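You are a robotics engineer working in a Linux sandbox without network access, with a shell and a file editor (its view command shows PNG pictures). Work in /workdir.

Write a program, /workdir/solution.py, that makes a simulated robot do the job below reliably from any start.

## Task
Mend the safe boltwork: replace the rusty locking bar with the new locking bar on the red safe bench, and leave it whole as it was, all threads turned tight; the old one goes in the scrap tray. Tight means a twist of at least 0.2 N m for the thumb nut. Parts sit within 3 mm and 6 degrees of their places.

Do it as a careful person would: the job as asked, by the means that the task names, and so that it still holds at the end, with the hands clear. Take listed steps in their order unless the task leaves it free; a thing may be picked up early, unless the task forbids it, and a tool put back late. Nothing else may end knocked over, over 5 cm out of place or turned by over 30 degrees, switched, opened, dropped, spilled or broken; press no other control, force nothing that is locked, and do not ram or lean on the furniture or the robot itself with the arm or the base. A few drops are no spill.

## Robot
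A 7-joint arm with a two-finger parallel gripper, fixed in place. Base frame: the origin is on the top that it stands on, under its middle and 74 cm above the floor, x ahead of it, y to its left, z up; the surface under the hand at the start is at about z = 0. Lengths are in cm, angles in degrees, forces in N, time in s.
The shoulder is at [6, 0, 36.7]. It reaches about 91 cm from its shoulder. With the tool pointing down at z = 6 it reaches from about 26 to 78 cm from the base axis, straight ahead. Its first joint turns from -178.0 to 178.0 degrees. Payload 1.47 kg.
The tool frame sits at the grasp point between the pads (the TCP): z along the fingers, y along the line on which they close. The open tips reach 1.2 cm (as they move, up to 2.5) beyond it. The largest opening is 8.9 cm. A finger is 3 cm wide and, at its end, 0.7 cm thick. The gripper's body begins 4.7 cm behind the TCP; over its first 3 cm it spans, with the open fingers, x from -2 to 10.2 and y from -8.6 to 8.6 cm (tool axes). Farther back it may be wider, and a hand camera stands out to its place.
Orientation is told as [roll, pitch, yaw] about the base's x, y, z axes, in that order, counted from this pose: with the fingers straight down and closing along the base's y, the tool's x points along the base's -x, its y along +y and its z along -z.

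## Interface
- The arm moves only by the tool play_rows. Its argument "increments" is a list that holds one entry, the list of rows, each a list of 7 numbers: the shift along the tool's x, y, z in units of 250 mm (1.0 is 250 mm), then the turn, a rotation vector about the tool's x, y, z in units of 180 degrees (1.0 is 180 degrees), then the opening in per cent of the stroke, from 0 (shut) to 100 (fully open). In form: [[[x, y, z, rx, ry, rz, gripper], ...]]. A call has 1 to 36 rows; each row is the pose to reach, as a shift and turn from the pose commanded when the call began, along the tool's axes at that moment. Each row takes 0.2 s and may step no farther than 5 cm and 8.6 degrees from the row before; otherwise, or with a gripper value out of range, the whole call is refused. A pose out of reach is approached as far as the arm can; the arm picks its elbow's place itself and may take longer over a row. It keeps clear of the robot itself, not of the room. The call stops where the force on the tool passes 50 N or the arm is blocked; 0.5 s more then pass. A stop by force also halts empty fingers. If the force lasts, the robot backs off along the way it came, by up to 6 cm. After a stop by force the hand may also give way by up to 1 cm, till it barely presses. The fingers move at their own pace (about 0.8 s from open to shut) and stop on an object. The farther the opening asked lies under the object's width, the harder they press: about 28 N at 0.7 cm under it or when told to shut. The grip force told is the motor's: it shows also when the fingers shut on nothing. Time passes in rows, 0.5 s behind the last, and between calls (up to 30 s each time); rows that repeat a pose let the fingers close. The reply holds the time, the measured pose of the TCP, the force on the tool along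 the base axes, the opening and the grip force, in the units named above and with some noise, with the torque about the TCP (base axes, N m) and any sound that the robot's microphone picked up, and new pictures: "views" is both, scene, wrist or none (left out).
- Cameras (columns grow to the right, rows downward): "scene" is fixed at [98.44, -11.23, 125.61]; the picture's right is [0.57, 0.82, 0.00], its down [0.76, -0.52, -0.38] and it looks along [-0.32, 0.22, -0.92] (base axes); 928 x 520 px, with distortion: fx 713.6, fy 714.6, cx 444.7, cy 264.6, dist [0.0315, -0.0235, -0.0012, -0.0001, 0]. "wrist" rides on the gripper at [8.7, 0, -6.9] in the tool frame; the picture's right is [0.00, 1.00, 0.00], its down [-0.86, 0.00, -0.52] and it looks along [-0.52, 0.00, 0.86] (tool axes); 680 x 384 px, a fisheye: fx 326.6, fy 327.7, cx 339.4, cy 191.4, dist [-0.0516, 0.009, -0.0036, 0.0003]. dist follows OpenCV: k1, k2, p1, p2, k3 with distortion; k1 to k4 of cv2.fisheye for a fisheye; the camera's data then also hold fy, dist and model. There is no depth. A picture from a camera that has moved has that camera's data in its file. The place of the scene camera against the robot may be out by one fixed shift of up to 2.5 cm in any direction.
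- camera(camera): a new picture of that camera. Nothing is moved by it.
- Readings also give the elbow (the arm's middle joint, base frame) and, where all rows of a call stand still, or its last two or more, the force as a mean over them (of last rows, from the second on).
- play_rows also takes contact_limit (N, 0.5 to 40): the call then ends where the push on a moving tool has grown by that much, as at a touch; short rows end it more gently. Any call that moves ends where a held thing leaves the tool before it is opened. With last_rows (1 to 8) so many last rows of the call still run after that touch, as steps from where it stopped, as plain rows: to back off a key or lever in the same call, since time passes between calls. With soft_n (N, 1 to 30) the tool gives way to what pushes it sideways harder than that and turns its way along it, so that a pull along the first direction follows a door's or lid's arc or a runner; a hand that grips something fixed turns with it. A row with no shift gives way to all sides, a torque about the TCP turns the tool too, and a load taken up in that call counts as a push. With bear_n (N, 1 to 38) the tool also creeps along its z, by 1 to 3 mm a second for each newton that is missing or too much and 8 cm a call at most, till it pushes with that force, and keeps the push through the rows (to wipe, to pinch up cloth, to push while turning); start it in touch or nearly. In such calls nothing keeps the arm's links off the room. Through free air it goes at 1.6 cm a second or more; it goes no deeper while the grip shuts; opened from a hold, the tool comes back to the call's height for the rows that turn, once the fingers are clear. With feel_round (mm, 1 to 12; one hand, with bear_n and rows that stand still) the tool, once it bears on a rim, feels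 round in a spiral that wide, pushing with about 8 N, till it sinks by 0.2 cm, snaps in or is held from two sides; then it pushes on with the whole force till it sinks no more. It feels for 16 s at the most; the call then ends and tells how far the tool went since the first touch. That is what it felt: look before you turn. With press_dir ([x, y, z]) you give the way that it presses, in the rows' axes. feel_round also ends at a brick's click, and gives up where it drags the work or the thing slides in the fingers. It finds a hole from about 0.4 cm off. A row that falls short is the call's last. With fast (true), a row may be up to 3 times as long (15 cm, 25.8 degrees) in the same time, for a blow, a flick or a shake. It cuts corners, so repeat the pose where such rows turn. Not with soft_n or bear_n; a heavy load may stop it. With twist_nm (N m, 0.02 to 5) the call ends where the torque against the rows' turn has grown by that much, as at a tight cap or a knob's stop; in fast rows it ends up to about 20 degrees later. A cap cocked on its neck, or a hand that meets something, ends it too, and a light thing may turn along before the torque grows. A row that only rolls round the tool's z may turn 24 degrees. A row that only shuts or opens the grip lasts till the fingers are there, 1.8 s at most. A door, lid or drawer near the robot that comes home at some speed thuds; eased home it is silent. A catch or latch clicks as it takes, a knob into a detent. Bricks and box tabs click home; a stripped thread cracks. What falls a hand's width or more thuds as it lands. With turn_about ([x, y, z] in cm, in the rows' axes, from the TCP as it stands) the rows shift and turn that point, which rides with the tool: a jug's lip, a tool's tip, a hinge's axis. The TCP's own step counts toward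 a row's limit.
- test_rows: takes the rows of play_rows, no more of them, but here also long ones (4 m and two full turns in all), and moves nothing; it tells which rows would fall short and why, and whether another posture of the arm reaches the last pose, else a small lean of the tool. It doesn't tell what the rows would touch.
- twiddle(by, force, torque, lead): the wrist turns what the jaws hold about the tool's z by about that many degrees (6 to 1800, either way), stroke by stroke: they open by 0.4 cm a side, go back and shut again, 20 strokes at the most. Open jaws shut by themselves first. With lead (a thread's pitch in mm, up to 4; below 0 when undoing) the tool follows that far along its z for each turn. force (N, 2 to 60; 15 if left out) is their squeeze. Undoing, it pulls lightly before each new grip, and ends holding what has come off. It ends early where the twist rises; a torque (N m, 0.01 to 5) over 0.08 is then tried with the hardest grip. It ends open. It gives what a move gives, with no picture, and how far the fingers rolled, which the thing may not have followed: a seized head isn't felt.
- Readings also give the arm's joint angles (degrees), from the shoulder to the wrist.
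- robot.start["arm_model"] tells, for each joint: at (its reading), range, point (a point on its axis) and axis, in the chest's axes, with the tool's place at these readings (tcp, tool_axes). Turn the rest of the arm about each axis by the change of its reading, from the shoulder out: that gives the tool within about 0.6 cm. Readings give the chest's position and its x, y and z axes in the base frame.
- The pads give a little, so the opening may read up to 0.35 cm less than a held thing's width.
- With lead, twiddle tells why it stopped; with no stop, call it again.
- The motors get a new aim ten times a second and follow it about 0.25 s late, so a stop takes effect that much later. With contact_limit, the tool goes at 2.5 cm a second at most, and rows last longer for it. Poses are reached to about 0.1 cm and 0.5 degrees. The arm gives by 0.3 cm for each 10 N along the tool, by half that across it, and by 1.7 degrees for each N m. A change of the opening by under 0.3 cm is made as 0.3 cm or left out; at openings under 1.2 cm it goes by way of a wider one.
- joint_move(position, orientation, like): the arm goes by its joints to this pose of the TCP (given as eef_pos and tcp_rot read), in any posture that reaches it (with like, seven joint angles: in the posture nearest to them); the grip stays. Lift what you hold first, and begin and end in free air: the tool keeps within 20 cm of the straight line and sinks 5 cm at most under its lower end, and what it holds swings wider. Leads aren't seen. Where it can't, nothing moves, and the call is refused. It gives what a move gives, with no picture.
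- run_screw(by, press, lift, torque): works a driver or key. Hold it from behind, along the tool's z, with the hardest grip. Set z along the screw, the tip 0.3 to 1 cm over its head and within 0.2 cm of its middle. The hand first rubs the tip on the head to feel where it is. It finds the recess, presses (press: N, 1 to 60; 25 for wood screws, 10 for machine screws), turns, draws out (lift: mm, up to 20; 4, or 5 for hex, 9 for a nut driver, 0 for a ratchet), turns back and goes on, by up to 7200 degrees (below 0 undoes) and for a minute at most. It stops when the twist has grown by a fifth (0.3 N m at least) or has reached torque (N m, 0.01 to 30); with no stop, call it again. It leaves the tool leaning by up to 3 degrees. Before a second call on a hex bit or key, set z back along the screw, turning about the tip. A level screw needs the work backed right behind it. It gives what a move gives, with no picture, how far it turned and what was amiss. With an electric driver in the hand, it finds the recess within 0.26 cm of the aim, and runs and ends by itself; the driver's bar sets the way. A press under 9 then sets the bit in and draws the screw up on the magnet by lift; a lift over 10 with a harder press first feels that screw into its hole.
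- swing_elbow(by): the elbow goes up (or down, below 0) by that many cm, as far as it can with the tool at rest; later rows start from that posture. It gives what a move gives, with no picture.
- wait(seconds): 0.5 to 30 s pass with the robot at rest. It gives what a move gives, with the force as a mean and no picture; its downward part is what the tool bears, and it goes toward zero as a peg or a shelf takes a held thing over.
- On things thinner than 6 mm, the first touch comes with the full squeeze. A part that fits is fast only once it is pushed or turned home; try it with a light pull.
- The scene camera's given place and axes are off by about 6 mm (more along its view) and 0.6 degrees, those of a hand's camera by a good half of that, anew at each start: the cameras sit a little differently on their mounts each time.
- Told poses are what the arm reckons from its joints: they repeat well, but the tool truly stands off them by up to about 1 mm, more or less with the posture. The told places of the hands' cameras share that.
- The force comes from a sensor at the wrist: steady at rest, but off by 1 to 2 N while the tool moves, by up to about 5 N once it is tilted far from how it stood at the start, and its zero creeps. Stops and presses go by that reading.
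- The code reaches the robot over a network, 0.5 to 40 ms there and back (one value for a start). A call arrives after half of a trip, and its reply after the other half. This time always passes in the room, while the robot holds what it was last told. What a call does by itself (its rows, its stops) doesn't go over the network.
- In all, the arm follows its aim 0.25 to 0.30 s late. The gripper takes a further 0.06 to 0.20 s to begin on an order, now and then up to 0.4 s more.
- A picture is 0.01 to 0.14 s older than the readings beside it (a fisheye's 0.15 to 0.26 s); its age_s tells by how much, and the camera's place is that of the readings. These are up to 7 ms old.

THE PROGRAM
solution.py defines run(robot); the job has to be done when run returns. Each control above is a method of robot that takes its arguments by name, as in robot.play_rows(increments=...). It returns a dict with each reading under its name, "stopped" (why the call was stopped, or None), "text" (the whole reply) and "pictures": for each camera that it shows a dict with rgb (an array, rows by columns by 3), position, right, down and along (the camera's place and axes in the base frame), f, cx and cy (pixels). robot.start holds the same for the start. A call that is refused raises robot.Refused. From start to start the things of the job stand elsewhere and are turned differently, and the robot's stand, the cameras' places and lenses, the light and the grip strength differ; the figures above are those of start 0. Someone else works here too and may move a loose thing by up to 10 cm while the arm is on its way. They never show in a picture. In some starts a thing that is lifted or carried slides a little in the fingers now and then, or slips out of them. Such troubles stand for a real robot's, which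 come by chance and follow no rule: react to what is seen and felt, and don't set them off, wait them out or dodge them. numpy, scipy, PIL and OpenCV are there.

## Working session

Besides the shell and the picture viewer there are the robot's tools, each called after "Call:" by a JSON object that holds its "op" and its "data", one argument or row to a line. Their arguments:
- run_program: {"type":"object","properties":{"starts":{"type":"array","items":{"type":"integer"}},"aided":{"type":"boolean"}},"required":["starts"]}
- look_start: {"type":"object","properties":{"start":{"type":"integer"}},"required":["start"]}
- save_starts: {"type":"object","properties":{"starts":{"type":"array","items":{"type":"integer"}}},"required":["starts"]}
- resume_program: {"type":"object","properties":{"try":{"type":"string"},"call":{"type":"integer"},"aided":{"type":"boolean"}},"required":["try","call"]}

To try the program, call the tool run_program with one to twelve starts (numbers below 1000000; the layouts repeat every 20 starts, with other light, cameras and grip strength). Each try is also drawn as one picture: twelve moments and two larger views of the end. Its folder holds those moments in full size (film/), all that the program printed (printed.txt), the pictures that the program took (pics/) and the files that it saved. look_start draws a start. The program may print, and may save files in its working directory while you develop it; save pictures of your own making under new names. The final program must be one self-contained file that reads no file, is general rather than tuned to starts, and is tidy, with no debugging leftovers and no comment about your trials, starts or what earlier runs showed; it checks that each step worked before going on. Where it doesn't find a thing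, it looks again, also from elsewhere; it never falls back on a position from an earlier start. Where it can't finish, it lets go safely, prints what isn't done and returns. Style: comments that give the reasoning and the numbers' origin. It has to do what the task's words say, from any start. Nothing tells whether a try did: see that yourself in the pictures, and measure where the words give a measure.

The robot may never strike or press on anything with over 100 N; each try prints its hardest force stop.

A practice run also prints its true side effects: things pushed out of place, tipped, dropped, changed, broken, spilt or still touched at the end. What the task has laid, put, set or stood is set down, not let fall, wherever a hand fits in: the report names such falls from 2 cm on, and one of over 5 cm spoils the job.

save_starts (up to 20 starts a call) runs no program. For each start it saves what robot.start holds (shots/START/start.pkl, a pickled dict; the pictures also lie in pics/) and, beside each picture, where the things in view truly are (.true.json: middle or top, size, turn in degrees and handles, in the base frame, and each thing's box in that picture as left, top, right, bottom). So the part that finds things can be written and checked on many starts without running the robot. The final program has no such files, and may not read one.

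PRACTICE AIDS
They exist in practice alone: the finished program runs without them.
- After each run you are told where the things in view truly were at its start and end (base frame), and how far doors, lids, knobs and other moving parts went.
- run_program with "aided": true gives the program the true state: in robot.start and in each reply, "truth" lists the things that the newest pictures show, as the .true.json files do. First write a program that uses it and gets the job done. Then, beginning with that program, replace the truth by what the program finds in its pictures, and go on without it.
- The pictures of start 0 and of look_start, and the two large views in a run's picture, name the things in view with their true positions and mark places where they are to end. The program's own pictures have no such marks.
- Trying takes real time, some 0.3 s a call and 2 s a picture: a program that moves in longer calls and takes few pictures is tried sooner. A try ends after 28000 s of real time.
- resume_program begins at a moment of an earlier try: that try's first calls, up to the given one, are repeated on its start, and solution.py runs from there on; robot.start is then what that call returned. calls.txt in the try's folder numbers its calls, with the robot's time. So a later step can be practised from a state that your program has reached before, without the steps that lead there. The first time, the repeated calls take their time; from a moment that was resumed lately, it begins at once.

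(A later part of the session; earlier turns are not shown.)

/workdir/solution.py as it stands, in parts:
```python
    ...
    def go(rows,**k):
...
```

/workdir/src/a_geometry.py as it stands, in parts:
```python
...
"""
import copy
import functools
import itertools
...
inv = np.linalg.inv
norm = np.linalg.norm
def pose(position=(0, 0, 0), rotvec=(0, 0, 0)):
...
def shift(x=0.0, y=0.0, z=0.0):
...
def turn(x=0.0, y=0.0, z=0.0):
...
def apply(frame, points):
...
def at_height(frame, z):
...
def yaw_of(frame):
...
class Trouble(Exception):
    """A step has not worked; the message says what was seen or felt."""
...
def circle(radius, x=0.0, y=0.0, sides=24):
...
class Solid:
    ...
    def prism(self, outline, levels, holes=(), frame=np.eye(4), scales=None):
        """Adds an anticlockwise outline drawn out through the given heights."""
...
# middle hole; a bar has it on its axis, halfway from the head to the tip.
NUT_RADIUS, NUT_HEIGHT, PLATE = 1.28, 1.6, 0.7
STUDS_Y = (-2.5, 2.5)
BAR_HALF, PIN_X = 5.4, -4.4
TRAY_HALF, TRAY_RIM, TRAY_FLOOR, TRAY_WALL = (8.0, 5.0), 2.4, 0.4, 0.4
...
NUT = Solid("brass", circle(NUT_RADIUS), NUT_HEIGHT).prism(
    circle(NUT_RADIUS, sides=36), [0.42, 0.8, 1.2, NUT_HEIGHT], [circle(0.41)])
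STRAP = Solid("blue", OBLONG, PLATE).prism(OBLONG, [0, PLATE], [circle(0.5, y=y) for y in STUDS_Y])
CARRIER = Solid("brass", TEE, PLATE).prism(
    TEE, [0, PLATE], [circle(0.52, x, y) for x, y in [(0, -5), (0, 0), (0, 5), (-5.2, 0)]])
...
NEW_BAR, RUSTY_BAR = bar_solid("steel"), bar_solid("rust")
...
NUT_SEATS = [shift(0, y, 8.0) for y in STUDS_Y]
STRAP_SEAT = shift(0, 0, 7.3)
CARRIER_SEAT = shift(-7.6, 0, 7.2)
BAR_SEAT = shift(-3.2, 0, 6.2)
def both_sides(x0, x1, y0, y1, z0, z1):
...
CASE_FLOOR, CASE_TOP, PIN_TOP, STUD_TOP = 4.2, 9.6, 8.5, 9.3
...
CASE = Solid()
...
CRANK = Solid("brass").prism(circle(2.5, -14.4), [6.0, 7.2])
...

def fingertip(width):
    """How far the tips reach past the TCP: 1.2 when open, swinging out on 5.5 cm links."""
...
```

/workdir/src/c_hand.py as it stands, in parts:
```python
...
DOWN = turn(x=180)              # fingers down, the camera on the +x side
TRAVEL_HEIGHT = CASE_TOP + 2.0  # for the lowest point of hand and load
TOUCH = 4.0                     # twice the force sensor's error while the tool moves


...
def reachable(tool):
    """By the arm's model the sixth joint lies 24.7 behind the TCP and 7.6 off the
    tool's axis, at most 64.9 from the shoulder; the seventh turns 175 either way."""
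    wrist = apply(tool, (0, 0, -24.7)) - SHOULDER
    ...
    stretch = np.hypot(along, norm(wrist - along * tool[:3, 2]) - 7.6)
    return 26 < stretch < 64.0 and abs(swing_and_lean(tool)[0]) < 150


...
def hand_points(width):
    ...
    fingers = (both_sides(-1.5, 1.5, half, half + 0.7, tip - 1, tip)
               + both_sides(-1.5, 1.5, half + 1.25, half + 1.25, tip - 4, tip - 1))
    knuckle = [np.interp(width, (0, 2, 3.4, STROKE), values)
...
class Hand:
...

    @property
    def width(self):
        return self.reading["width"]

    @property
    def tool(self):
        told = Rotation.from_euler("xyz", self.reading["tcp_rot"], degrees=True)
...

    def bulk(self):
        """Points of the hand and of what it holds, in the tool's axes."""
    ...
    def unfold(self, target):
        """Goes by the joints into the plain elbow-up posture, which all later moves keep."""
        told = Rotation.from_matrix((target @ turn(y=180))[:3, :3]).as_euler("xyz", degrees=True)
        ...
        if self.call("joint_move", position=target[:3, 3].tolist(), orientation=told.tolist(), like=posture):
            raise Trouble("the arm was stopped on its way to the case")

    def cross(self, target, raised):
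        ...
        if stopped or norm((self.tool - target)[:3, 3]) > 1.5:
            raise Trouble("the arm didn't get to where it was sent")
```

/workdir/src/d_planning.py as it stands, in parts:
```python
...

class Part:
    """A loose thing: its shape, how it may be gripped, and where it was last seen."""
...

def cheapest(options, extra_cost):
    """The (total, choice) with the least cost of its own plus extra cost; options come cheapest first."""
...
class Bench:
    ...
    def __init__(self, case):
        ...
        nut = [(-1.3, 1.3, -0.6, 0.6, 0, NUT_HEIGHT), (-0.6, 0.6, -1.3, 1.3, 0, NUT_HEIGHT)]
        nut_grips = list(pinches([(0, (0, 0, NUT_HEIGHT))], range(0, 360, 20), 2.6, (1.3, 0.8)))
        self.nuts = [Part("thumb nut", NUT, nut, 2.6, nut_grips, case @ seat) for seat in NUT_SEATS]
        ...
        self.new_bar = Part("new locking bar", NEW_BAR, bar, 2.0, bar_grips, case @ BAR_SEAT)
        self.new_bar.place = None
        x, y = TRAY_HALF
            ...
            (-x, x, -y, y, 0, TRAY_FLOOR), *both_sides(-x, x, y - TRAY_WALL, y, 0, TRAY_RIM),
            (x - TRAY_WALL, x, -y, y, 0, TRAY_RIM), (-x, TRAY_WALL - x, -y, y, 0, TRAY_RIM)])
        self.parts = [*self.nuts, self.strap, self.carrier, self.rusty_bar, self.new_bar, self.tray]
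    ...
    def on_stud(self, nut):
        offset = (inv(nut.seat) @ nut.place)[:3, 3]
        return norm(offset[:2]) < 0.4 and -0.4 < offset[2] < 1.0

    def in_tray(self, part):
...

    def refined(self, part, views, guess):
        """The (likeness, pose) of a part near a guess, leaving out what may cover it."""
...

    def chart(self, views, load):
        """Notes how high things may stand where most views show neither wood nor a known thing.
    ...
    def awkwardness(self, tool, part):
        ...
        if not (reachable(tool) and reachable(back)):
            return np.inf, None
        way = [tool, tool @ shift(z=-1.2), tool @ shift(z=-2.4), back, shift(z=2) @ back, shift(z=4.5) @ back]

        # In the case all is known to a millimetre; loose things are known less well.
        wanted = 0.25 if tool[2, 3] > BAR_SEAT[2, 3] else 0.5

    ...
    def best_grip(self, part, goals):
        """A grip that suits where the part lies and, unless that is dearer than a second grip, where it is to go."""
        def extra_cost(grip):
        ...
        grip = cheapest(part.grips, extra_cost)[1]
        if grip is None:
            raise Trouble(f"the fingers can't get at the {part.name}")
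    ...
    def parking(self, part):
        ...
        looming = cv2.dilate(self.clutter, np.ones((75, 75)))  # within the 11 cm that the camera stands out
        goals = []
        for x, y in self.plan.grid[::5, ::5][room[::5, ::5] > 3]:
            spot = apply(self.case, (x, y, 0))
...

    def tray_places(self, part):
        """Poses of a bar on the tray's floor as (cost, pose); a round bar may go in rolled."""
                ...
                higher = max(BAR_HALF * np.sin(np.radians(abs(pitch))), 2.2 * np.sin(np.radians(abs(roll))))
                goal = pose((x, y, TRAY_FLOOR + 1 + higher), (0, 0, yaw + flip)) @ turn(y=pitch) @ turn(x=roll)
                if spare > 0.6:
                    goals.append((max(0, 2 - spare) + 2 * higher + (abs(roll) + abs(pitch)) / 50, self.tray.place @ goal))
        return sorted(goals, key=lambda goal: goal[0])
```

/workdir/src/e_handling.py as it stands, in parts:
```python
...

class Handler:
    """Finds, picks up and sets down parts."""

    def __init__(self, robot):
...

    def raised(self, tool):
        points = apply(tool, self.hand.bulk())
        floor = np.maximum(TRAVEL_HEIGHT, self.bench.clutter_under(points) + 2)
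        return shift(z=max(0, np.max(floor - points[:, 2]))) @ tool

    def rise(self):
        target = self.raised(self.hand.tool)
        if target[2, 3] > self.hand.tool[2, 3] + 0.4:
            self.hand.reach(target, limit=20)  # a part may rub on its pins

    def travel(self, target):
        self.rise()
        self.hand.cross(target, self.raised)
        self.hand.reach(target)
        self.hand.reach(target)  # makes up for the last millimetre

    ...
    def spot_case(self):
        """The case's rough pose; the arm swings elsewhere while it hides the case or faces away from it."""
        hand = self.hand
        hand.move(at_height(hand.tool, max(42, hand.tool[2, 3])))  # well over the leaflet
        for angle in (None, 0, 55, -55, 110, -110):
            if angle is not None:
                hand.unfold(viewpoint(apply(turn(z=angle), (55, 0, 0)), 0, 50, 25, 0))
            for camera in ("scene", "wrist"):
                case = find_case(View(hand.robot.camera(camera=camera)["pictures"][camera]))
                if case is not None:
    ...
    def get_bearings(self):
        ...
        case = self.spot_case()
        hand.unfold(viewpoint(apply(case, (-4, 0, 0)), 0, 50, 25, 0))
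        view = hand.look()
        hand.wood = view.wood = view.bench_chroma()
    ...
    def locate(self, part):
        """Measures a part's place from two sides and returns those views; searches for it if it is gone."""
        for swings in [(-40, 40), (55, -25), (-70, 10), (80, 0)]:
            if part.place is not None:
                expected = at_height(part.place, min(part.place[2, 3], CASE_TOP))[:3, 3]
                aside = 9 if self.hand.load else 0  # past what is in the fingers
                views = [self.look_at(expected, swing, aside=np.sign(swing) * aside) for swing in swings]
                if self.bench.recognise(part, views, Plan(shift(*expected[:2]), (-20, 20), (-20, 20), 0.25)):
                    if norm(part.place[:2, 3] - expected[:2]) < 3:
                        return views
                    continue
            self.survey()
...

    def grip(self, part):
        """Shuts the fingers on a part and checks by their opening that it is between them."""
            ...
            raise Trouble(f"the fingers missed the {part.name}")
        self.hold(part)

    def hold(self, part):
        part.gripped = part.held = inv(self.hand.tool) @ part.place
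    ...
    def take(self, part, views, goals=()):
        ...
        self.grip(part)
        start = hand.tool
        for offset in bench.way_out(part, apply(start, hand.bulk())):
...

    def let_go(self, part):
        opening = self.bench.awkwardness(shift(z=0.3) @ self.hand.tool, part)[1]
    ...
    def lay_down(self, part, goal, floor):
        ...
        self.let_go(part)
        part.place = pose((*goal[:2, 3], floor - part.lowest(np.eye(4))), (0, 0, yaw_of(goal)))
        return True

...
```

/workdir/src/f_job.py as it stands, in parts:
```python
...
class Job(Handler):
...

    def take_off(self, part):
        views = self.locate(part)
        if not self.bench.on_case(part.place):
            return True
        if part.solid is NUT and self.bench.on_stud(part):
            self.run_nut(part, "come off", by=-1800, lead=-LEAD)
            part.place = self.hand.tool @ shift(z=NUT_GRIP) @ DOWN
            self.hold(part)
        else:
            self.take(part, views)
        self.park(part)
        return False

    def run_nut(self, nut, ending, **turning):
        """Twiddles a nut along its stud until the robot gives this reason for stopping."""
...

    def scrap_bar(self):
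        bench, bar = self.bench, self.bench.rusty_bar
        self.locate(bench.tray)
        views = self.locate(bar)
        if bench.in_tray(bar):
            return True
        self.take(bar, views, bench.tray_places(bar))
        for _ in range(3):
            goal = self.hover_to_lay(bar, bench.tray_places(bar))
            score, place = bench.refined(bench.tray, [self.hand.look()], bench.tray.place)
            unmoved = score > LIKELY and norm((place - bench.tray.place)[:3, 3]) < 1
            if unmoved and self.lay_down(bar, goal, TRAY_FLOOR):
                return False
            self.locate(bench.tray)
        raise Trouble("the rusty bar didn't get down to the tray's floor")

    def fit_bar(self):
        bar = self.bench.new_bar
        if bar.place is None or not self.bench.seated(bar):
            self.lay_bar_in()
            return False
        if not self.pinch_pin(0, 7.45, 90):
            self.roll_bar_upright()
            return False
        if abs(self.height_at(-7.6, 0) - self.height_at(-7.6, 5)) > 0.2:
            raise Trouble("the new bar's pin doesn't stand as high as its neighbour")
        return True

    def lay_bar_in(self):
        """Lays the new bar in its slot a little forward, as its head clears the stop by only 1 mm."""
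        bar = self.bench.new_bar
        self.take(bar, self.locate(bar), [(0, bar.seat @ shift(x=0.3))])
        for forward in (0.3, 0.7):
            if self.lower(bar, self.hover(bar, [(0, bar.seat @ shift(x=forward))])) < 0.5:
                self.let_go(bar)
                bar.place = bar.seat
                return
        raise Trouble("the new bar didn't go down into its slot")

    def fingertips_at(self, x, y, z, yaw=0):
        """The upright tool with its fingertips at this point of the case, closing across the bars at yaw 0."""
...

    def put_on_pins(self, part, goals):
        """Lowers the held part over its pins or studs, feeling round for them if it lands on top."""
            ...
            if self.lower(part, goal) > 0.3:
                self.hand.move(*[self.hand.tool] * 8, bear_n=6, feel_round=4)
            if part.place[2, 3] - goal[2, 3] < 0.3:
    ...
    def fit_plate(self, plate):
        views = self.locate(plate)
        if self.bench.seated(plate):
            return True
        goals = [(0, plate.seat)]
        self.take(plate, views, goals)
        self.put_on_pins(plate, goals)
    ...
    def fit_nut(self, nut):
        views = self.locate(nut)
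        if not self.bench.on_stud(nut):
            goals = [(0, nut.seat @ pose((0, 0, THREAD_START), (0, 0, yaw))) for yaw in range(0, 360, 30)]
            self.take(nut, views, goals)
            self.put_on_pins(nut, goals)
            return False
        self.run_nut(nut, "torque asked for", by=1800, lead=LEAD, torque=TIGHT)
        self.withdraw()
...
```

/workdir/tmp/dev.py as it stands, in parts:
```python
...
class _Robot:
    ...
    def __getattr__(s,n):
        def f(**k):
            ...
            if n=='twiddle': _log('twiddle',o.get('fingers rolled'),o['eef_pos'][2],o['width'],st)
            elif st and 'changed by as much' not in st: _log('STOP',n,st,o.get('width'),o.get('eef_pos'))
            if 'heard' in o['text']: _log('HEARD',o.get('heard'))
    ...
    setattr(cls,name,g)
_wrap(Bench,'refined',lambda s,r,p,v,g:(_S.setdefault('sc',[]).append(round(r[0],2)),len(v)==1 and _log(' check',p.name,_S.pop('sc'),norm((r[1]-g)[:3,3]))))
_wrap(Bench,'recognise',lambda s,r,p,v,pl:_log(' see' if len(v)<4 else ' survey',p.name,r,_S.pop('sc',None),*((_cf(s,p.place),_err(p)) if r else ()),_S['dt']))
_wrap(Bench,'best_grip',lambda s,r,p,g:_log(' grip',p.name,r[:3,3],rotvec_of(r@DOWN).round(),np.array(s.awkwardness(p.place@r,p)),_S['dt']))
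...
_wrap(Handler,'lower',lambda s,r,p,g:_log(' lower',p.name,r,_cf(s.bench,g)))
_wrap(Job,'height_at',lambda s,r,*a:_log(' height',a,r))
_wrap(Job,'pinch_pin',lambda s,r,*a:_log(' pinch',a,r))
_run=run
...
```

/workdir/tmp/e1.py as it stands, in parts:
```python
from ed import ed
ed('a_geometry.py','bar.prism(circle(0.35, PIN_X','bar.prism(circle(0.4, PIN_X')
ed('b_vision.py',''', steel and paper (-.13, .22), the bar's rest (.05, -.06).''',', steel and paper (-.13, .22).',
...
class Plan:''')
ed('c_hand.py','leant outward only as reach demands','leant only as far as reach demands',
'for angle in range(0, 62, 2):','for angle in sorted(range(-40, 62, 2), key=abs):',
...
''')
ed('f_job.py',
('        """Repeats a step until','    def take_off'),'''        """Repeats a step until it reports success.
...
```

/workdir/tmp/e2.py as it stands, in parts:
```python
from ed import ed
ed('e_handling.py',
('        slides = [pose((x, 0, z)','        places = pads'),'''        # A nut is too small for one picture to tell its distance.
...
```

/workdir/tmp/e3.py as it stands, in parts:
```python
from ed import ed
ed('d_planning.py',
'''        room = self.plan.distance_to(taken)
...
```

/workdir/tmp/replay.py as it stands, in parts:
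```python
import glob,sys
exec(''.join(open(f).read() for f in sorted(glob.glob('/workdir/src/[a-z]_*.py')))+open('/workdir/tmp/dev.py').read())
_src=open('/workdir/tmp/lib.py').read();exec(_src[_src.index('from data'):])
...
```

```bash
cd /workdir && cp -r src tmp/src_010 && cd tmp && cat > e4.py <<'E'
from ed import ed
ed('a_geometry.py','import copy\n','import collections\nimport copy\n',
'NUT_RADIUS, NUT_HEIGHT, PLATE = 1.28, 1.6, 0.7','NUT_RADIUS, NUT_HEIGHT, NUT_MIDDLE, PLATE = 1.28, 1.6, 1.0, 0.7',
'''[0.42, 0.8, 1.2, NUT_HEIGHT], [circle(0.41)])
''','''[0.42, 0.8, 1.2, NUT_HEIGHT], [circle(0.41)]).prism(circle(0.7, sides=12), [0, 0.42])
''',
'''def fingertip(width):''','''def off_case(points):
    """How far points, given in the case frame, lie beside the door plate and its feet."""
    return norm(np.maximum(0, np.maximum((-26, -10.5) - points[..., :2], points[..., :2] - (2.4, 10.5))), axis=-1)


def fingertip(width):''')
ed('c_hand.py',
'''TRAVEL_HEIGHT = CASE_TOP + 2.0  # for the lowest point of hand and load
''','''TRAVEL_HEIGHT = CASE_TOP + 2.0  # for the lowest point of hand and load
CARRYING_HEIGHT = 5.5           # beside the case; a bar's pin on the rest stands 4.4 high
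''',
'''the seventh turns 175 either way."""''','''the seventh turns 175 either way,
    of which a leant tool uses up some."""''',
'''    return 26 < stretch < 64.0 and abs(swing_and_lean(tool)[0]) < 150
''','''    swing, lean = swing_and_lean(tool)
    return 26 < stretch < 64.0 and abs(swing) < 168 - norm(lean) / 2
''',
'''both_sides(-1.5, 1.5, half + 1.25, half + 1.25, tip - 4, tip - 1))''','''both_sides(-1.5, 1.5, half + 1.25, half + 1.25, tip - 4, tip - 1))''',
'''    def bulk(self):''','''    @property
    def twisted(self):
        """Whether the shoulder has turned inside out, as it may when the upper arm passes the vertical."""
        return abs(self.reading["joint angles"][2]) > 100

    def bulk(self):''',
'''posture, which all later moves keep."""''','''posture."""''',
'''            raise Trouble("the arm was stopped on its way to the case")
''','''            raise Trouble("the arm was stopped while changing its posture")
        self.keep_elbow_up()

    def keep_elbow_up(self):
        """Left to itself the elbow wanders sideways, toward the leaflet and the first joint's stop."""
        ahead = bearing(apply(self.tool, (0, 0, -24.7)))
        if abs(apply(turn(z=-ahead), self.reading["elbow"] - SHOULDER)[1]) > 5:
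            self.call("swing_elbow", by=25)
''',
'''            raise Trouble("the arm didn't get to where it was sent")
''','''            raise Trouble("the arm didn't get to where it was sent")
        self.keep_elbow_up()
''')
ed('d_planning.py',
('class Part:','def cheapest'),'''# One way for a part to rest: its pose in a level frame, which is called its
# stance; the headings to try when it is sought; and its grips in that frame.
Lie = collections.namedtuple("Lie", "pose yaws grips")


class Part:
    """A loose thing: its shape, how it may lie, upright first, and where it was last seen."""

    def __init__(self, name, solid, boxes, width, lies, seat=None):
        self.name, self.solid, self.boxes, self.width = name, solid, boxes, width
        self.points = cloud(boxes, 0.7)
        self.lies, self.lie = lies, lies[0]
        self.seat = self.place = seat
        self.gripped = self.held = None  # its pose in the tool's axes: as it was taken, and now

    @property
    def stance(self):
        return self.place @ inv(self.lie.pose)

    @property
    def upright(self):
        return self.lie is self.lies[0]

    def lowest(self, place):
        return apply(place, self.solid.points)[:, 2].min()


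def pinches(spots, yaws, width, depths, rolls=(0,)):
    """Tool poses in a part's stance, as (cost, pose), cheapest first; the plainest grip costs nothing.

    spots are (cost, point between the pads); the pads' lowest corner reaches a depth below that point.
    """
    grips = []
    pitches = (0, 10, -10, 20, -20, 30, -30, 38, -38, 46, -46)
    for (cost, spot), yaw, depth, pitch, roll in itertools.product(spots, yaws, depths, pitches, rolls):
        sine, cosine = np.sin(np.radians(abs(pitch))), np.cos(np.radians(pitch))
        # A pitched pad bears with its low corner, so that corner is brought toward the spot.
        bearing_length = min(3.0, depth / (sine + 1e-9))
        aside = 1.5 - bearing_length / 2
        beyond = (depth - (1.5 - aside) * sine) / cosine
        grips.append((cost + abs(pitch) / 15 + abs(roll) / 10 + 3 * (1 - depth / depths[0]),
                      shift(*spot) @ turn(z=yaw) @ turn(x=roll) @ turn(y=pitch) @ DOWN
                      @ shift(-np.sign(pitch) * aside, 0, beyond - fingertip(width))))
    return by_cost(grips)


def nut_lies():
    """Upright, on its side with its top toward +x, and upside down.

    A tipped nut is best taken with the hand leant by 38 degrees: set down with
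    the hand leant the other way, it has made most of a quarter turn.
    """
    around = range(0, 360, 20)
    leant = np.sin(np.radians(38))
    # Held 3 mm inside the middle of the pads' edge, it leaves their corners clear of the bench both ways.
    centred = [(0, shift(z=NUT_RADIUS) @ turn(y=38) @ turn(z=yaw) @ DOWN @ shift(z=0.3 - fingertip(2.5)))
               for yaw in (0, 180)]
    on_side = [(cost / 5 + 4 * abs(grip[0, 2] + leant), grip)
               for cost, grip in centred + pinches([(0, (0, 0, NUT_RADIUS))], (0, 180), 2.5, (0.9, 0.5))]
    on_head = [(cost / 5 + 4 * abs(norm(grip[:2, 2]) - leant), grip)
               for cost, grip in pinches([(0, (0, 0, 1.15))], around, 2.5, (1.0, 0.7))]
    return [Lie(np.eye(4), [0], pinches([(0, (0, 0, NUT_HEIGHT))], around, 2.6, (1.3, 0.8))),
            Lie(pose((-NUT_MIDDLE, 0, NUT_RADIUS), (0, 90, 0)), range(0, 360, 45), by_cost(on_side)),
            Lie(pose((0, 0, NUT_HEIGHT), (0, 180, 0)), [0], by_cost(on_head))]


def by_cost(options):
    return sorted(options, key=lambda option: option[0])


''',
('        nut_grips = list(','        self.new_bar.place = None'),'''        self.nuts = [Part("thumb nut", NUT, nut, 2.6, nut_lies(), case @ seat) for seat in NUT_SEATS]
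        grips = pinches([(abs(y) / 2, (0, y, PLATE)) for y in range(-6, 7, 2)], (90, 270), 2.2, (0.6, 0.45))
        self.strap = Part("guide strap", STRAP, [(-1.1, 1.1, -7.2, 7.2, 0, PLATE)], 2.2,
                          [Lie(np.eye(4), [0], grips)], case @ STRAP_SEAT)
        by_stem = pinches([(0, (-2.9, 0, PLATE)), (1, (-4.7, 0, PLATE))], (0, 180), 2.0, (0.6, 0.45))
        by_arm = pinches([(2, (0, y, PLATE)) for y in (3, -3, 4.7, -4.7)], (90, 270), 2.2, (0.6, 0.45))
        self.carrier = Part("bolt carrier", CARRIER, [(-1.1, 1.1, -6.2, 6.2, 0, PLATE), (-6.2, -1.1, -1, 1, 0, PLATE)],
                            2.1, [Lie(np.eye(4), [0], by_cost(by_stem + by_arm))], case @ CARRIER_SEAT)
        bar = [(-BAR_HALF, BAR_HALF, -1, 1, -1, 1), (PIN_X - 0.4, PIN_X + 0.4, -0.4, 0.4, 1, 2.3)]
        spots = [((x + 0.3) ** 2 / 4, (x, 0, 0)) for x in (-0.3, 0.5, -1.1, 1.7, -2.2, 3, -4, 4.4)]
        grips = pinches(spots, (0, 180), 2.0, (0.8, 0.6, 0.4), (0, 6, -6, 12, -12, 18, -18))
        lies = [Lie(turn(x=roll), (0, 180), grips) for roll in (0, 90, -90)]
        self.rusty_bar = Part("rusty locking bar", RUSTY_BAR, bar, 2.0, lies, case @ BAR_SEAT)
        self.new_bar = Part("new locking bar", NEW_BAR, bar, 2.0, lies, case @ BAR_SEAT)
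''',
'''(-x, TRAY_WALL - x, -y, y, 0, TRAY_RIM)])''','''(-x, TRAY_WALL - x, -y, y, 0, TRAY_RIM)],
            0, [Lie(np.eye(4), [0], [])])''',
'''        return norm(offset[:2]) < 0.4 and -0.4 < offset[2] < 1.0
''','''        return nut.upright and norm(offset[:2]) < 0.4 and -0.4 < offset[2] < 1.0

    def over_slot(self, bar):
        """Whether a bar was last in or above the middle slot, with its weight behind the front wall."""
        return bar.place is not None and bool(np.all(np.abs((inv(bar.seat) @ bar.place)[:2, 3]) < (4.5, 1)))
''',
('    def refined(self','    def chart('),'''    def refined(self, part, views, stance, lie):
        """The (likeness, pose) of a part lying so near a stance, leaving out what may cover it."""
        covers = [(other.solid, other.place) for other in self.others(part) if other.stance[2, 3] > stance[2, 3] + 0.5]
        for cover in covers + [(CASE, self.case)] * (not self.on_case(stance)):
            views = [view.behind(*cover) for view in views]
        spread = np.array([1, 1, 0.4, 4, 6, 6])
        if part is self.tray:
            spread[2:5] = 0.01
        elif part.solid is NUT and lie is not part.lies[0]:
            spread[3:] = 25  # halfway to the next heading tried
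        stance = fit_pose(views, part.solid, stance @ lie.pose, spread, (12, 8, 6, 4, 3, 2), stance) @ inv(lie.pose)
        # A tilt that moves no point by over 2 mm is within what the fit can tell.
        level = pose(stance[:3, 3], (0, 0, yaw_of(stance)))
        if np.abs(apply(stance, part.points) - apply(level, part.points)).max() < 0.2:
            resting = -part.lowest(lie.pose)
            stance = at_height(level, resting) if level[2, 3] < resting + 0.2 else level
        return likeness(views, part.solid, stance @ lie.pose), stance @ lie.pose

    def guesses(self, part, views, plan):
        """Stances that a part may have, on the bench or dropped onto the case, but not in the leaflet's pictures."""
        for solid, place in [(other.solid, other.place) for other in self.others(part)] + [(CRANK, self.case)]:
            if solid.colour == part.solid.colour:
                views = [view.behind(solid, place) for view in views]
        found = sightings([view.behind(CASE, self.case) for view in views], part.solid, plan, 0, 3)
        if part not in (self.tray, self.new_bar):
            for floor in (STRAP_SEAT[2, 3], CASE_FLOOR + 0.5):
                found += sightings(views, part.solid, self.case_plan, floor, 2)
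        return [place for _, place in found if self.clutter_under(place[None, :3, 3])[0] < 10]

    def recognise(self, part, views, plan):
        """Updates a part's place from these views; tells whether they show it."""
        def fits(stances, lies):
            for stance, lie in itertools.product(stances, lies):
                for yaw in lie.yaws:
                    score, place = self.refined(part, views, stance @ turn(z=yaw), lie)
                    yield score - 0.02 * (lie is not part.lies[0]), place, lie  # in doubt it is upright

        found = []
        if part.place is not None:
            in_place = part.seat is not None and norm((part.place - part.seat)[:3, 3]) < 1
            found += fits([part.stance], part.lies[:1] if in_place else part.lies)
        if all(score < SURE for score, _, _ in found):
            found += fits(self.guesses(part, views, plan), part.lies)
        score, place, lie = max(found, key=lambda fit: fit[0], default=(0, None, None))
        if score < LIKELY:
            return False
        if part is self.strap and place[:3, 0] @ part.place[:3, 0] < 0:
            place = place @ turn(z=180)  # its two ends look alike
        part.place, part.lie = place, lie
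        return True

    def unmoved(self, part, view):
        """Whether one view, in which the fingers may hide much of it, still shows a part at its place."""
        score, place = self.refined(part, [view], part.stance, part.lie)
        return score > 0.25 and norm((place - part.place)[:3, 3]) < 0.9

''',
'''            return np.inf, None
        way =''','''            return np.inf, None
        shut = apply(tool, hand_points(part.width))
        if shut[:, 2].min() < 0 or self.gap(shut, part) <= 0:
            return np.inf, None
        way =''',
('        """A grip that suits where','        if grip is None'),'''        """A grip, in the part's frame, that suits where it lies and, if one does, also where it is to go."""
        def extra_cost(grip):
            cost = self.awkwardness(part.place @ grip, part)[0]
            return cost + min(4, self.best_goal(part, inv(grip), goals)[0]) if goals and cost < np.inf else cost

        grip = cheapest([(cost, inv(part.lie.pose) @ grip) for cost, grip in part.lie.grips], extra_cost)[1]
''',
('        goals = []\n        for x, y in self.plan.grid[::5','    def tray_places'),'''        stances = []
        for x, y in self.plan.grid[::5, ::5][room[::5, ::5] > 3]:
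            spot = apply(self.case, (x, y, 0))
            # Along the arm, a part can be gripped with the hand leant outward as well;
            # across it, the new bar can be gripped either way round.
            heading = bearing(spot) + 90 * (part in (self.strap, self.new_bar))
            stance = pose((*spot[:2], -part.lowest(np.eye(4))), (0, 0, heading))
            spare = self.plan.read(room, apply(stance, part.points)).min()
            radius = norm((spot - SHOULDER)[:2])
            way = np.hypot(x - 5, y) + 2 * self.plan.read(looming, np.linspace(spot, self.case[:3, 3])).max()
            cost = 0.6 * max(0, 5 - spare) + 0.2 * max(0, radius - 63, 38 - radius) + 0.06 * way
            if spare > 1.5:
                stances += [(cost, stance @ turn(z=yaw)) for yaw in range(0, 360, 45 if part.solid is NUT else 180)]
        if part.solid is not NUT:
            return [(cost, stance @ part.lie.pose) for cost, stance in by_cost(stances)]
        # A nut goes down as near upright as its grip allows, if need be from a few millimetres up.
        attitudes = []
        for tilt, drop in itertools.product((0, 14, -14, 90, -90, 104, -104, 180), (0, 0.6)):
            tilted = turn(y=tilt) @ shift(z=-NUT_MIDDLE)
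            attitudes.append((abs(tilt) / 15 + 2 * drop, shift(z=drop - part.lowest(tilted)) @ tilted))
        return by_cost([(cost + more, stance @ attitude)
                        for cost, stance in by_cost(stances)[:800] for more, attitude in attitudes])

''',
'''                goal = pose((x, y, TRAY_FLOOR + 1 + higher), (0, 0, yaw + flip)) @ turn(y=pitch) @ turn(x=roll)
                if spare > 0.6:
                    goals.append((max(0, 2 - spare) + 2 * higher + (abs(roll) + abs(pitch)) / 50, self.tray.place @ goal))
        return sorted(goals, key=lambda goal: goal[0])''','''                stance = pose((x, y, TRAY_FLOOR + 1 + higher), (0, 0, yaw + flip)) @ turn(y=pitch) @ turn(x=roll)
                cost = max(0, 2 - spare) + 2 * higher + (abs(roll) + abs(pitch)) / 50
                if spare > 0.6:
                    goals.append((cost, self.tray.place @ stance @ part.lie.pose))
        return by_cost(goals)

    def way_round(self, part, start, end):
        """Tool poses that take a nut or bar in or out over the front wall, so that it can't fall among the works."""
        def spot(tool):
            return (inv(self.case) @ tool @ part.held)[:3, 3]

        inner, outer = sorted((start, end), key=lambda tool: off_case(spot(tool)))
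        (x, y, _), (outer_x, outer_y, _) = spot(inner), spot(outer)
        if part in (self.strap, self.carrier) or off_case(spot(inner)) > 0 or off_case(spot(outer)) == 0:
            return []
        corners = [(8, y)] + [(8, 16 * np.sign(outer_y))] * int(outer_x < 4)
        way = [at_height(self.case @ shift(a - x, b - y) @ inv(self.case) @ inner, outer[2, 3]) for a, b in corners]
        return [tool for tool in (way if inner is start else way[::-1]) if reachable(tool)]
''')
ed('e_handling.py',
('    def raised(self','    def rise('),'''    def raised(self, tool):
        """A pose lifted clear of everything; beside the case a part is carried low, in case it slips."""
        points = apply(tool, self.hand.bulk())
        beside = off_case(apply(inv(self.bench.case), points)) if self.hand.load else 0
        floor = np.maximum(np.interp(beside, (1, 5), (TRAVEL_HEIGHT, CARRYING_HEIGHT)),
                           self.bench.clutter_under(points) + 2)
        return shift(z=max(0, np.max(floor - points[:, 2]))) @ tool

''',
'''        self.rise()
        self.hand.cross(target, self.raised)
        self.hand.reach(target)
        self.hand.reach(target)  # makes''','''        hand = self.hand
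        self.rise()
        for waypoint in self.bench.way_round(hand.load, hand.tool, target) if hand.load else []:
            hand.cross(waypoint, self.raised)
        hand.cross(target, self.raised)
        hand.reach(target)
        hand.reach(target)  # makes''',
'''        hand.unfold(viewpoint(apply(case, (-4, 0, 0)), 0, 50, 25, 0))
''','''        hand.unfold(overview(case[:3, 3]))
''',
'hand.unfold(viewpoint(apply(turn(z=angle), (55, 0, 0)), 0, 50, 25, 0))','hand.unfold(overview(apply(turn(z=angle), (55, 0, 0))))',
'''

class Handler:''','''

def overview(point):
    """A pose some 40 up, well over the leaflet, from which the hand camera looks straight down."""
    return viewpoint(point, 0, 50, 25, 0)


class Handler:''',
'''        for swings in [(-40, 40)''','''        hand = self.hand
        if hand.twisted and not hand.load:
            self.rise()
            hand.cross(overview(self.bench.case[:3, 3]), self.raised)
            hand.unfold(hand.tool)
        distance, aside = (22, 9) if hand.load else (16, 0)  # past what is in the fingers
        for swings in [(-40, 40)''',
'''                aside = 9 if self.hand.load else 0  # past what is in the fingers
''','','self.look_at(expected, swing, aside=','self.look_at(expected, swing, distance, aside=',
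('        self.hold(part)\n\n    def hold','        start = hand.tool'),'''        self.hold(part, held)

    def hold(self, part, held):
        if part.solid is NUT:  # it is round, so its y axis may as well be the line of closing
            held = held @ turn(z=np.degrees(np.arctan2(-held[1, 0], held[1, 1])))
        part.gripped = part.held = held
        part.place = self.hand.tool @ held
        self.hand.load, self.hand.opening = part, 0

    def take(self, part, goals=()):
        """Picks up a part that has just been located, in a grip that suits the goals if there is one."""
        hand, bench = self.hand, self.bench
        grip = bench.best_grip(part, goals)
        hand.jaws(bench.awkwardness(part.place @ grip, part)[1])
        self.travel(part.place @ grip @ shift(z=-APPROACH))
        if not bench.unmoved(part, hand.look()):
            raise Trouble(f"the {part.name} is no longer where it was")
        hand.reach(part.place @ grip)
        # The pads centre the part between them; what the hand has missed by along them remains.
        missed = (inv(hand.tool) @ part.place @ grip)[:3, 3]
        self.grip(part, shift(missed[0], 0, missed[2]) @ inv(grip))
''',
'def grip(self, part):','def grip(self, part, held):',
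'''    def let_go(self, part):''','''    def press(self, **manner):
        """Bears straight down with 7 N for two seconds, which a part's grip stands without sliding."""
        tool = self.hand.tool
        self.hand.move(*[tool] * 10, bear_n=7, press_dir=(-tool[2, :3]).tolist(), **manner)

    def let_go(self, part):''',
'''        part.place = pose((*goal[:2, 3], floor - part.lowest(np.eye(4))), (0, 0, yaw_of(goal)))
''','''        part.place = pose((*goal[:2, 3], floor - part.lowest(np.eye(4))), (0, 0, yaw_of(goal))) @ part.lie.pose
''')
ed('f_job.py',
('    def take_off(self','    def run_nut'),'''    def take_off(self, part):
        self.locate(part)
        if not self.bench.on_case(part.place):
            return True
        if part.solid is NUT and self.bench.on_stud(part):
            self.run_nut(part, "come off", by=-1800, lead=-LEAD)
            self.hold(part, shift(z=NUT_GRIP) @ DOWN)
        else:
            self.take(part)
        self.park(part)
        return False

''',
('    def scrap_bar(self','    def fingertips_at'),'''    def scrap_bar(self):
        bench, bar = self.bench, self.bench.rusty_bar
        self.locate(bench.tray)
        self.locate(bar)
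        if bench.in_tray(bar):
            return True
        self.take(bar, bench.tray_places(bar))
        for _ in range(3):
            goal = self.hover_to_lay(bar, bench.tray_places(bar))
            if bench.unmoved(bench.tray, self.hand.look()) and self.lay_down(bar, goal, TRAY_FLOOR):
                return False
            self.locate(bench.tray)
        raise Trouble("the rusty bar didn't get down to the tray's floor")

    def fit_bar(self):
        """Polished steel is hard to see in the steel case, so there the bar is checked by touch."""
        bar = self.bench.new_bar
        if self.bench.over_slot(bar):
            self.lift_bar_out()
        self.lay_bar_in()
        if not bar.upright:
            self.roll_bar_upright()
        return self.pinch_pin(7.45, 90)

    def lay_bar_in(self):
        """Lays the new bar in its slot a little forward, as its head clears the stop by only 1 mm."""
        bar = self.bench.new_bar
        self.locate(bar)
        goals = [[(0, bar.seat @ shift(x=forward) @ bar.lie.pose)] for forward in (0.3, 0.7)]
        self.take(bar, goals[0])
        for options in goals:
            if self.lower(bar, self.hover(bar, options)) > 0.2:
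                self.press(soft_n=2)  # the slot's edges guide the round shank in
            if bar.place[2, 3] < bar.seat[2, 3] + 0.3:
                self.let_go(bar)
                return
        raise Trouble("the new bar didn't go down into its slot")

    def lift_bar_out(self):
        """Feels for the new bar in its slot and parks it where it can be seen."""
        bar = self.bench.new_bar
        between_walls = self.fingertips_at(-3.3, 5.4)
        self.rise()
        self.hand.jaws(3.4)
        bar.place = None  # if it isn't there, it has to be sought
        self.travel(between_walls)
        self.grip(bar, inv(between_walls) @ bar.seat @ bar.lie.pose)
        self.park(bar)

''',
('    def fingertips_at','    def put_on_pins'),'''    def fingertips_at(self, x, z, yaw=0):
        """The upright tool with its fingertips at this point of the middle slot, closing across it at yaw 0."""
        poses = [self.bench.case @ pose((x, 0, z), (0, 0, yaw + flip)) @ DOWN @ shift(z=-fingertip(1.8))
                 for flip in (0, 180)]
        return min(poses, key=lambda tool: abs(swing_and_lean(tool)[0]))

    def pinch_pin(self, z, yaw):
        """Shuts the fingertips on the new bar's pin, which draws it to its place; tells whether it was there."""
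        hand = self.hand
        self.rise()
        hand.jaws(3.6)
        self.travel(self.fingertips_at(CARRIER_SEAT[0, 3], z, yaw))
        for opening in (2.0, 1.3, 0):  # by stages, so that the pin is pushed and not struck
            hand.jaws(opening)
        found = 0.3 < hand.width < 1.1
        hand.jaws(2.0)
        self.withdraw()
        return found

    def roll_bar_upright(self):
        """Rolls a bar that lies on its side.  In the slot, unlike on the bench, the
        hand can lean by 30 degrees either way; a pinch at the pin does the rest."""
        hand, bar = self.hand, self.bench.new_bar
        upright, toward_pin = self.fingertips_at(-3.3, 5.75), bar.lie.pose[1, 2]

        def leant(angle):
            return bar.seat @ turn(x=toward_pin * angle) @ inv(bar.seat) @ upright

        self.rise()
        hand.jaws(2.9)
        self.travel(leant(-30) @ shift(z=-APPROACH))
        hand.reach(leant(-30))
        self.grip(bar, inv(hand.tool) @ bar.place)
        lift = shift(z=0.6)  # the head's corners sweep 0.4 below its faces
        hand.reach(lift @ leant(-30), limit=12)
        hand.move(*[lift @ leant(angle) for angle in range(-26, 31, 4)], contact_limit=12)
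        hand.touch_down(1.0)
        hand.release(2.9)
        bar.place, bar.lie = bar.seat, bar.lies[0]
        self.withdraw()
        self.pinch_pin(7.9, 0)

''',
'self.hand.move(*[self.hand.tool] * 8, bear_n=6, feel_round=4)','self.press(feel_round=4)',
'''        views = self.locate(plate)
''','''        self.locate(plate)
''','self.take(plate, views, goals)','self.take(plate, goals)',
'''        views = self.locate(nut)
        if not self.bench.on_stud(nut):
''','''        self.locate(nut)
        if not self.bench.on_stud(nut):
            if not nut.upright or self.bench.on_case(nut.place):
                self.take(nut)
                self.park(nut)
                return False
''','self.take(nut, views, goals)','self.take(nut, goals)')
ed('e_handling.py','from two sides and returns those views; searches','from two sides; searches','                        return views\n','                        return\n')
ed('/workdir/tmp/dev.py',
"lambda s,r,p,v,g:(_S.setdefault('sc',[]).append(round(r[0],2)),len(v)==1 and _log(' check',p.name,_S.pop('sc'),norm((r[1]-g)[:3,3])))",
"lambda s,r,p,v,g,l:(_S.setdefault('sc',[]).append((round(r[0],2),[l is x for x in p.lies].index(True))),len(v)==1 and _log(' check',p.name,_S.pop('sc'),norm((r[1]-p.place)[:3,3])))",
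"_S.pop('sc',None),*(","' '.join('%.2f/%d'%x for x in sorted(set(_S.pop('sc',[])))[::-1][:3]),*(",
"_wrap(Job,'height_at',lambda s,r,*a:_log(' height',a,r))\n","_wrap(Hand,'unfold',lambda s,r,*a:_log(' unfold',np.round(s.reading['joint angles'])))\n_wrap(Handler,'press',lambda s,r,*a:_log(' pressed',_cf(s.bench,s.hand.load.place)))\n",
"_log('STOP',n,st,","_log('STOP',n,st.split(';')[0],")
E
python3 e4.py; cd ..; tmp/build.sh; cd tmp; OMP_NUM_THREADS=1 python3 t13.py 0 1 | head -1
cat > t17.py <<'E'
# recognition of tipped parts on recorded view pairs of an old run
from replay import *
import re,time
def setup(d):
    rec=record(d)[1];cams=[i+1 for i,r in enumerate(rec) if r[0]=='camera' and 'wrist' in r[2]['pictures']]
    job=Job(Fake(d,0));v=viewat(d,cams[0],job);job.hand.wood=v.wood=v.bench_chroma()
    case,job.hand.correction=calibrate([viewat(d,c,job) for c in cams[1:7]],find_case(v));job.bench=Bench(case);return job,rec,cams
if __name__=='__main__':
  _S['echo']=True
  for d in sys.argv[2:]:
    job,rec,cams=setup(d);b=job.bench
    for l in open(rundir(d)+'/log.txt'):
        m=re.match(r'\[(\d+) \d+\]  see ('+sys.argv[1]+r') True \[.*?\] \[(.*?)\].*truetilt (\d+)',l)
        if not m: continue
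        c=int(m[1]);x=np.array(m[3].split(),float);p=[p for p in b.parts if p.name==m[2]][0]
        p.place=b.case@pose(x[:3],(0,0,x[3]));p.lie=p.lies[0];_S['truth']=rec[c-1][2]['truth'];_S['t']=c
        b.recognise(p,[viewat(d,k,job) for k in cams[cams.index(c)-1:cams.index(c)+1]],Plan(shift(*p.place[:2,3]),(-20,20),(-20,20),.25))
E
python3 t17.py 'thumb nut' 010_start37 | head -13 | cut -c1-150; python3 t17.py 'new locking bar' 010_start{37,20,21,27,29,33,35,36,38} 009_start26 | head -14 | cut -c1-150
```

```text
1656 solution.py
[0 28]  see thumb nut True 0.73/0 [-0.1 -2.5  8.   0.2  0. ] err [-0.07 -0.03  0.01] yaw 1 truetilt 0 0.1
[0 47]  see thumb nut True 0.85/1 0.84/1 0.82/1 [-10.2  -6.1   6.1  -4.5  70.8] err [-0.45  1.34 -1.64] yaw 5 truetilt 112 0.8
[0 51]  see thumb nut True 0.84/1 0.81/1 0.78/1 [ -8.2  -7.7   8.3 -96.6 111.3] err [ 0.03 -0.07  0.03] yaw -87 truetilt 112 0.3
[0 71]  see thumb nut True 0.83/1 0.73/1 0.70/1 [ -6.8 -16.6   1.3  -2.8  90. ] err [0.01 0.03 0.08] yaw 91 truetilt 90 0.5
[0 75]  see thumb nut True 0.71/0 0.70/2 0.69/1 [-0.   2.5  8.  -0.3  0. ] err [-0.05 -0.    0.03] yaw -0 truetilt 0 0.2
[0 100]  see thumb nut True 0.90/0 0.89/2 0.87/1 [  6.  -15.   -0.  -25.1   0. ] err [-0.03 -0.06  0.  ] yaw -23 truetilt 0 0.4
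[0 318]  see thumb nut True 0.87/1 0.84/1 0.74/1 [ -6.8 -16.6   1.3  -3.5  90. ] err [-0.04 -0.02  0.08] yaw 90 truetilt 90 0.4
[0 331]  see thumb nut True 0.85/1 0.84/1 0.71/1 [ -6.7 -17.1   1.3  12.7  90. ] err [-0.13 -0.13  0.08] yaw 92 truetilt 90 0.6
[0 352]  see thumb nut True 0.85/1 0.84/1 0.74/1 [ -6.9 -17.3   1.3  98.6  90. ] err [ 0.04 -0.08  0.08] yaw 90 truetilt 90 0.3
[0 382]  see thumb nut True 0.83/1 0.83/0 0.82/2 [13.1  1.4 -0.  -0.   0. ] err [ 0.04 -0.03  0.  ] yaw -165 truetilt 0 0.3
[0 402]  see thumb nut True 0.85/1 0.81/1 0.79/1 [ 13.3 -19.3   1.3  -1.2  90. ] err [-0.09 -0.12  0.08] yaw -89 truetilt 90 0.3
[0 183]  see new locking bar True 0.73/2 0.70/0 0.69/1 [ 13.7  -3.6   1.4 -37.6  90.5] err [-0.06  0.01 -0.12] yaw -0 truetilt 90 0.2
[0 165]  see new locking bar True 0.79/0 0.77/2 0.75/1 [ -6.8 -13.3   1.2  19.2   3.3] err [0.12 0.19 0.2 ] yaw -0 truetilt 0 0.5
[0 165]  see new locking bar True 0.79/0 0.77/2 0.77/1 [ 11.  -11.4   1.  -42.1   0. ] err [ 0.07 -0.05 -0.05] yaw -0 truetilt 0 0.2
[0 168]  see new locking bar True 0.78/0 0.76/2 0.76/1 [ 20.2 -10.5   1.  -12.6   0. ] err [ 0.14  0.15 -0.05] yaw 1 truetilt 0 0.3
[0 177]  see new locking bar True 0.79/0 0.77/1 0.76/2 [ 11.1 -13.5   1.  -13.7   0. ] err [ 0.1   0.04 -0.05] yaw 0 truetilt 0 0.3
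[0 181]  see new locking bar True 0.78/0 0.77/2 0.76/1 [ 11.1 -13.4   1.  -13.5   0. ] err [ 0.05  0.12 -0.05] yaw 1 truetilt 0 0.3
[0 165]  see new locking bar True 0.84/2 0.84/0 0.80/1 [ -4.8  13.9   0.9 150.6   2.3] err [-0.02 -0.07 -0.15] yaw -1 truetilt 0 0.3
[0 165]  see new locking bar True 0.78/0 0.76/2 0.76/1 [ -3.6 -14.9   1.  -48.9   0. ] err [ 0.11 -0.1  -0.05] yaw -1 truetilt 0 0.2
[0 165]  see new locking bar True 0.79/0 0.76/2 0.75/1 [  8.5  -8.    1.  -66.7   0. ] err [ 0.05  0.01 -0.05] yaw -1 truetilt 0 0.3
[0 174]  see new locking bar True 0.82/0 0.79/2 0.78/1 [  15.2  -11.4    1.5 -139.     4.3] err [-0.02 -0.14  0.22] yaw -0 truetilt 5 0.3
[0 165]  see new locking bar True 0.76/0 0.74/2 0.71/1 [ -5.4 -14.    1.  104.7   0. ] err [-0.05 -0.02 -0.05] yaw 1 truetilt 0 0.2
[0 188]  see new locking bar True 0.83/0 0.81/1 0.78/2 [ -10.4  -11.3    1.  -169.2    0. ] err [ 0.13 -0.12 -0.05] yaw 1 truetilt 0 0.2
[0 201]  see new locking bar True 0.83/1 0.83/0 0.78/2 [ -11.    -9.9    1.  -171.8    0. ] err [ 0.79 -0.11  0.65] yaw 1 truetilt 90 0.2
[0 205]  see new locking bar True 0.82/1 0.82/0 0.78/2 [ -11.    -9.8    1.  -172.9    0. ] err [ 0.71 -0.16  0.65] yaw 0 truetilt 90 0.2Traceback (most recent call last):
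  File "/workdir/tmp/t13.py", line 12, in <module>
    t=time.time();r=h.measure_grip(p)
                    ~~~~~~~~~~~~~~^^^
  File "<string>", line 1640, in g
  File "<string>", line 1646, in <lambda>
TypeError: unsupported operand type(s) for -: 'float' and 'NoneType'
```

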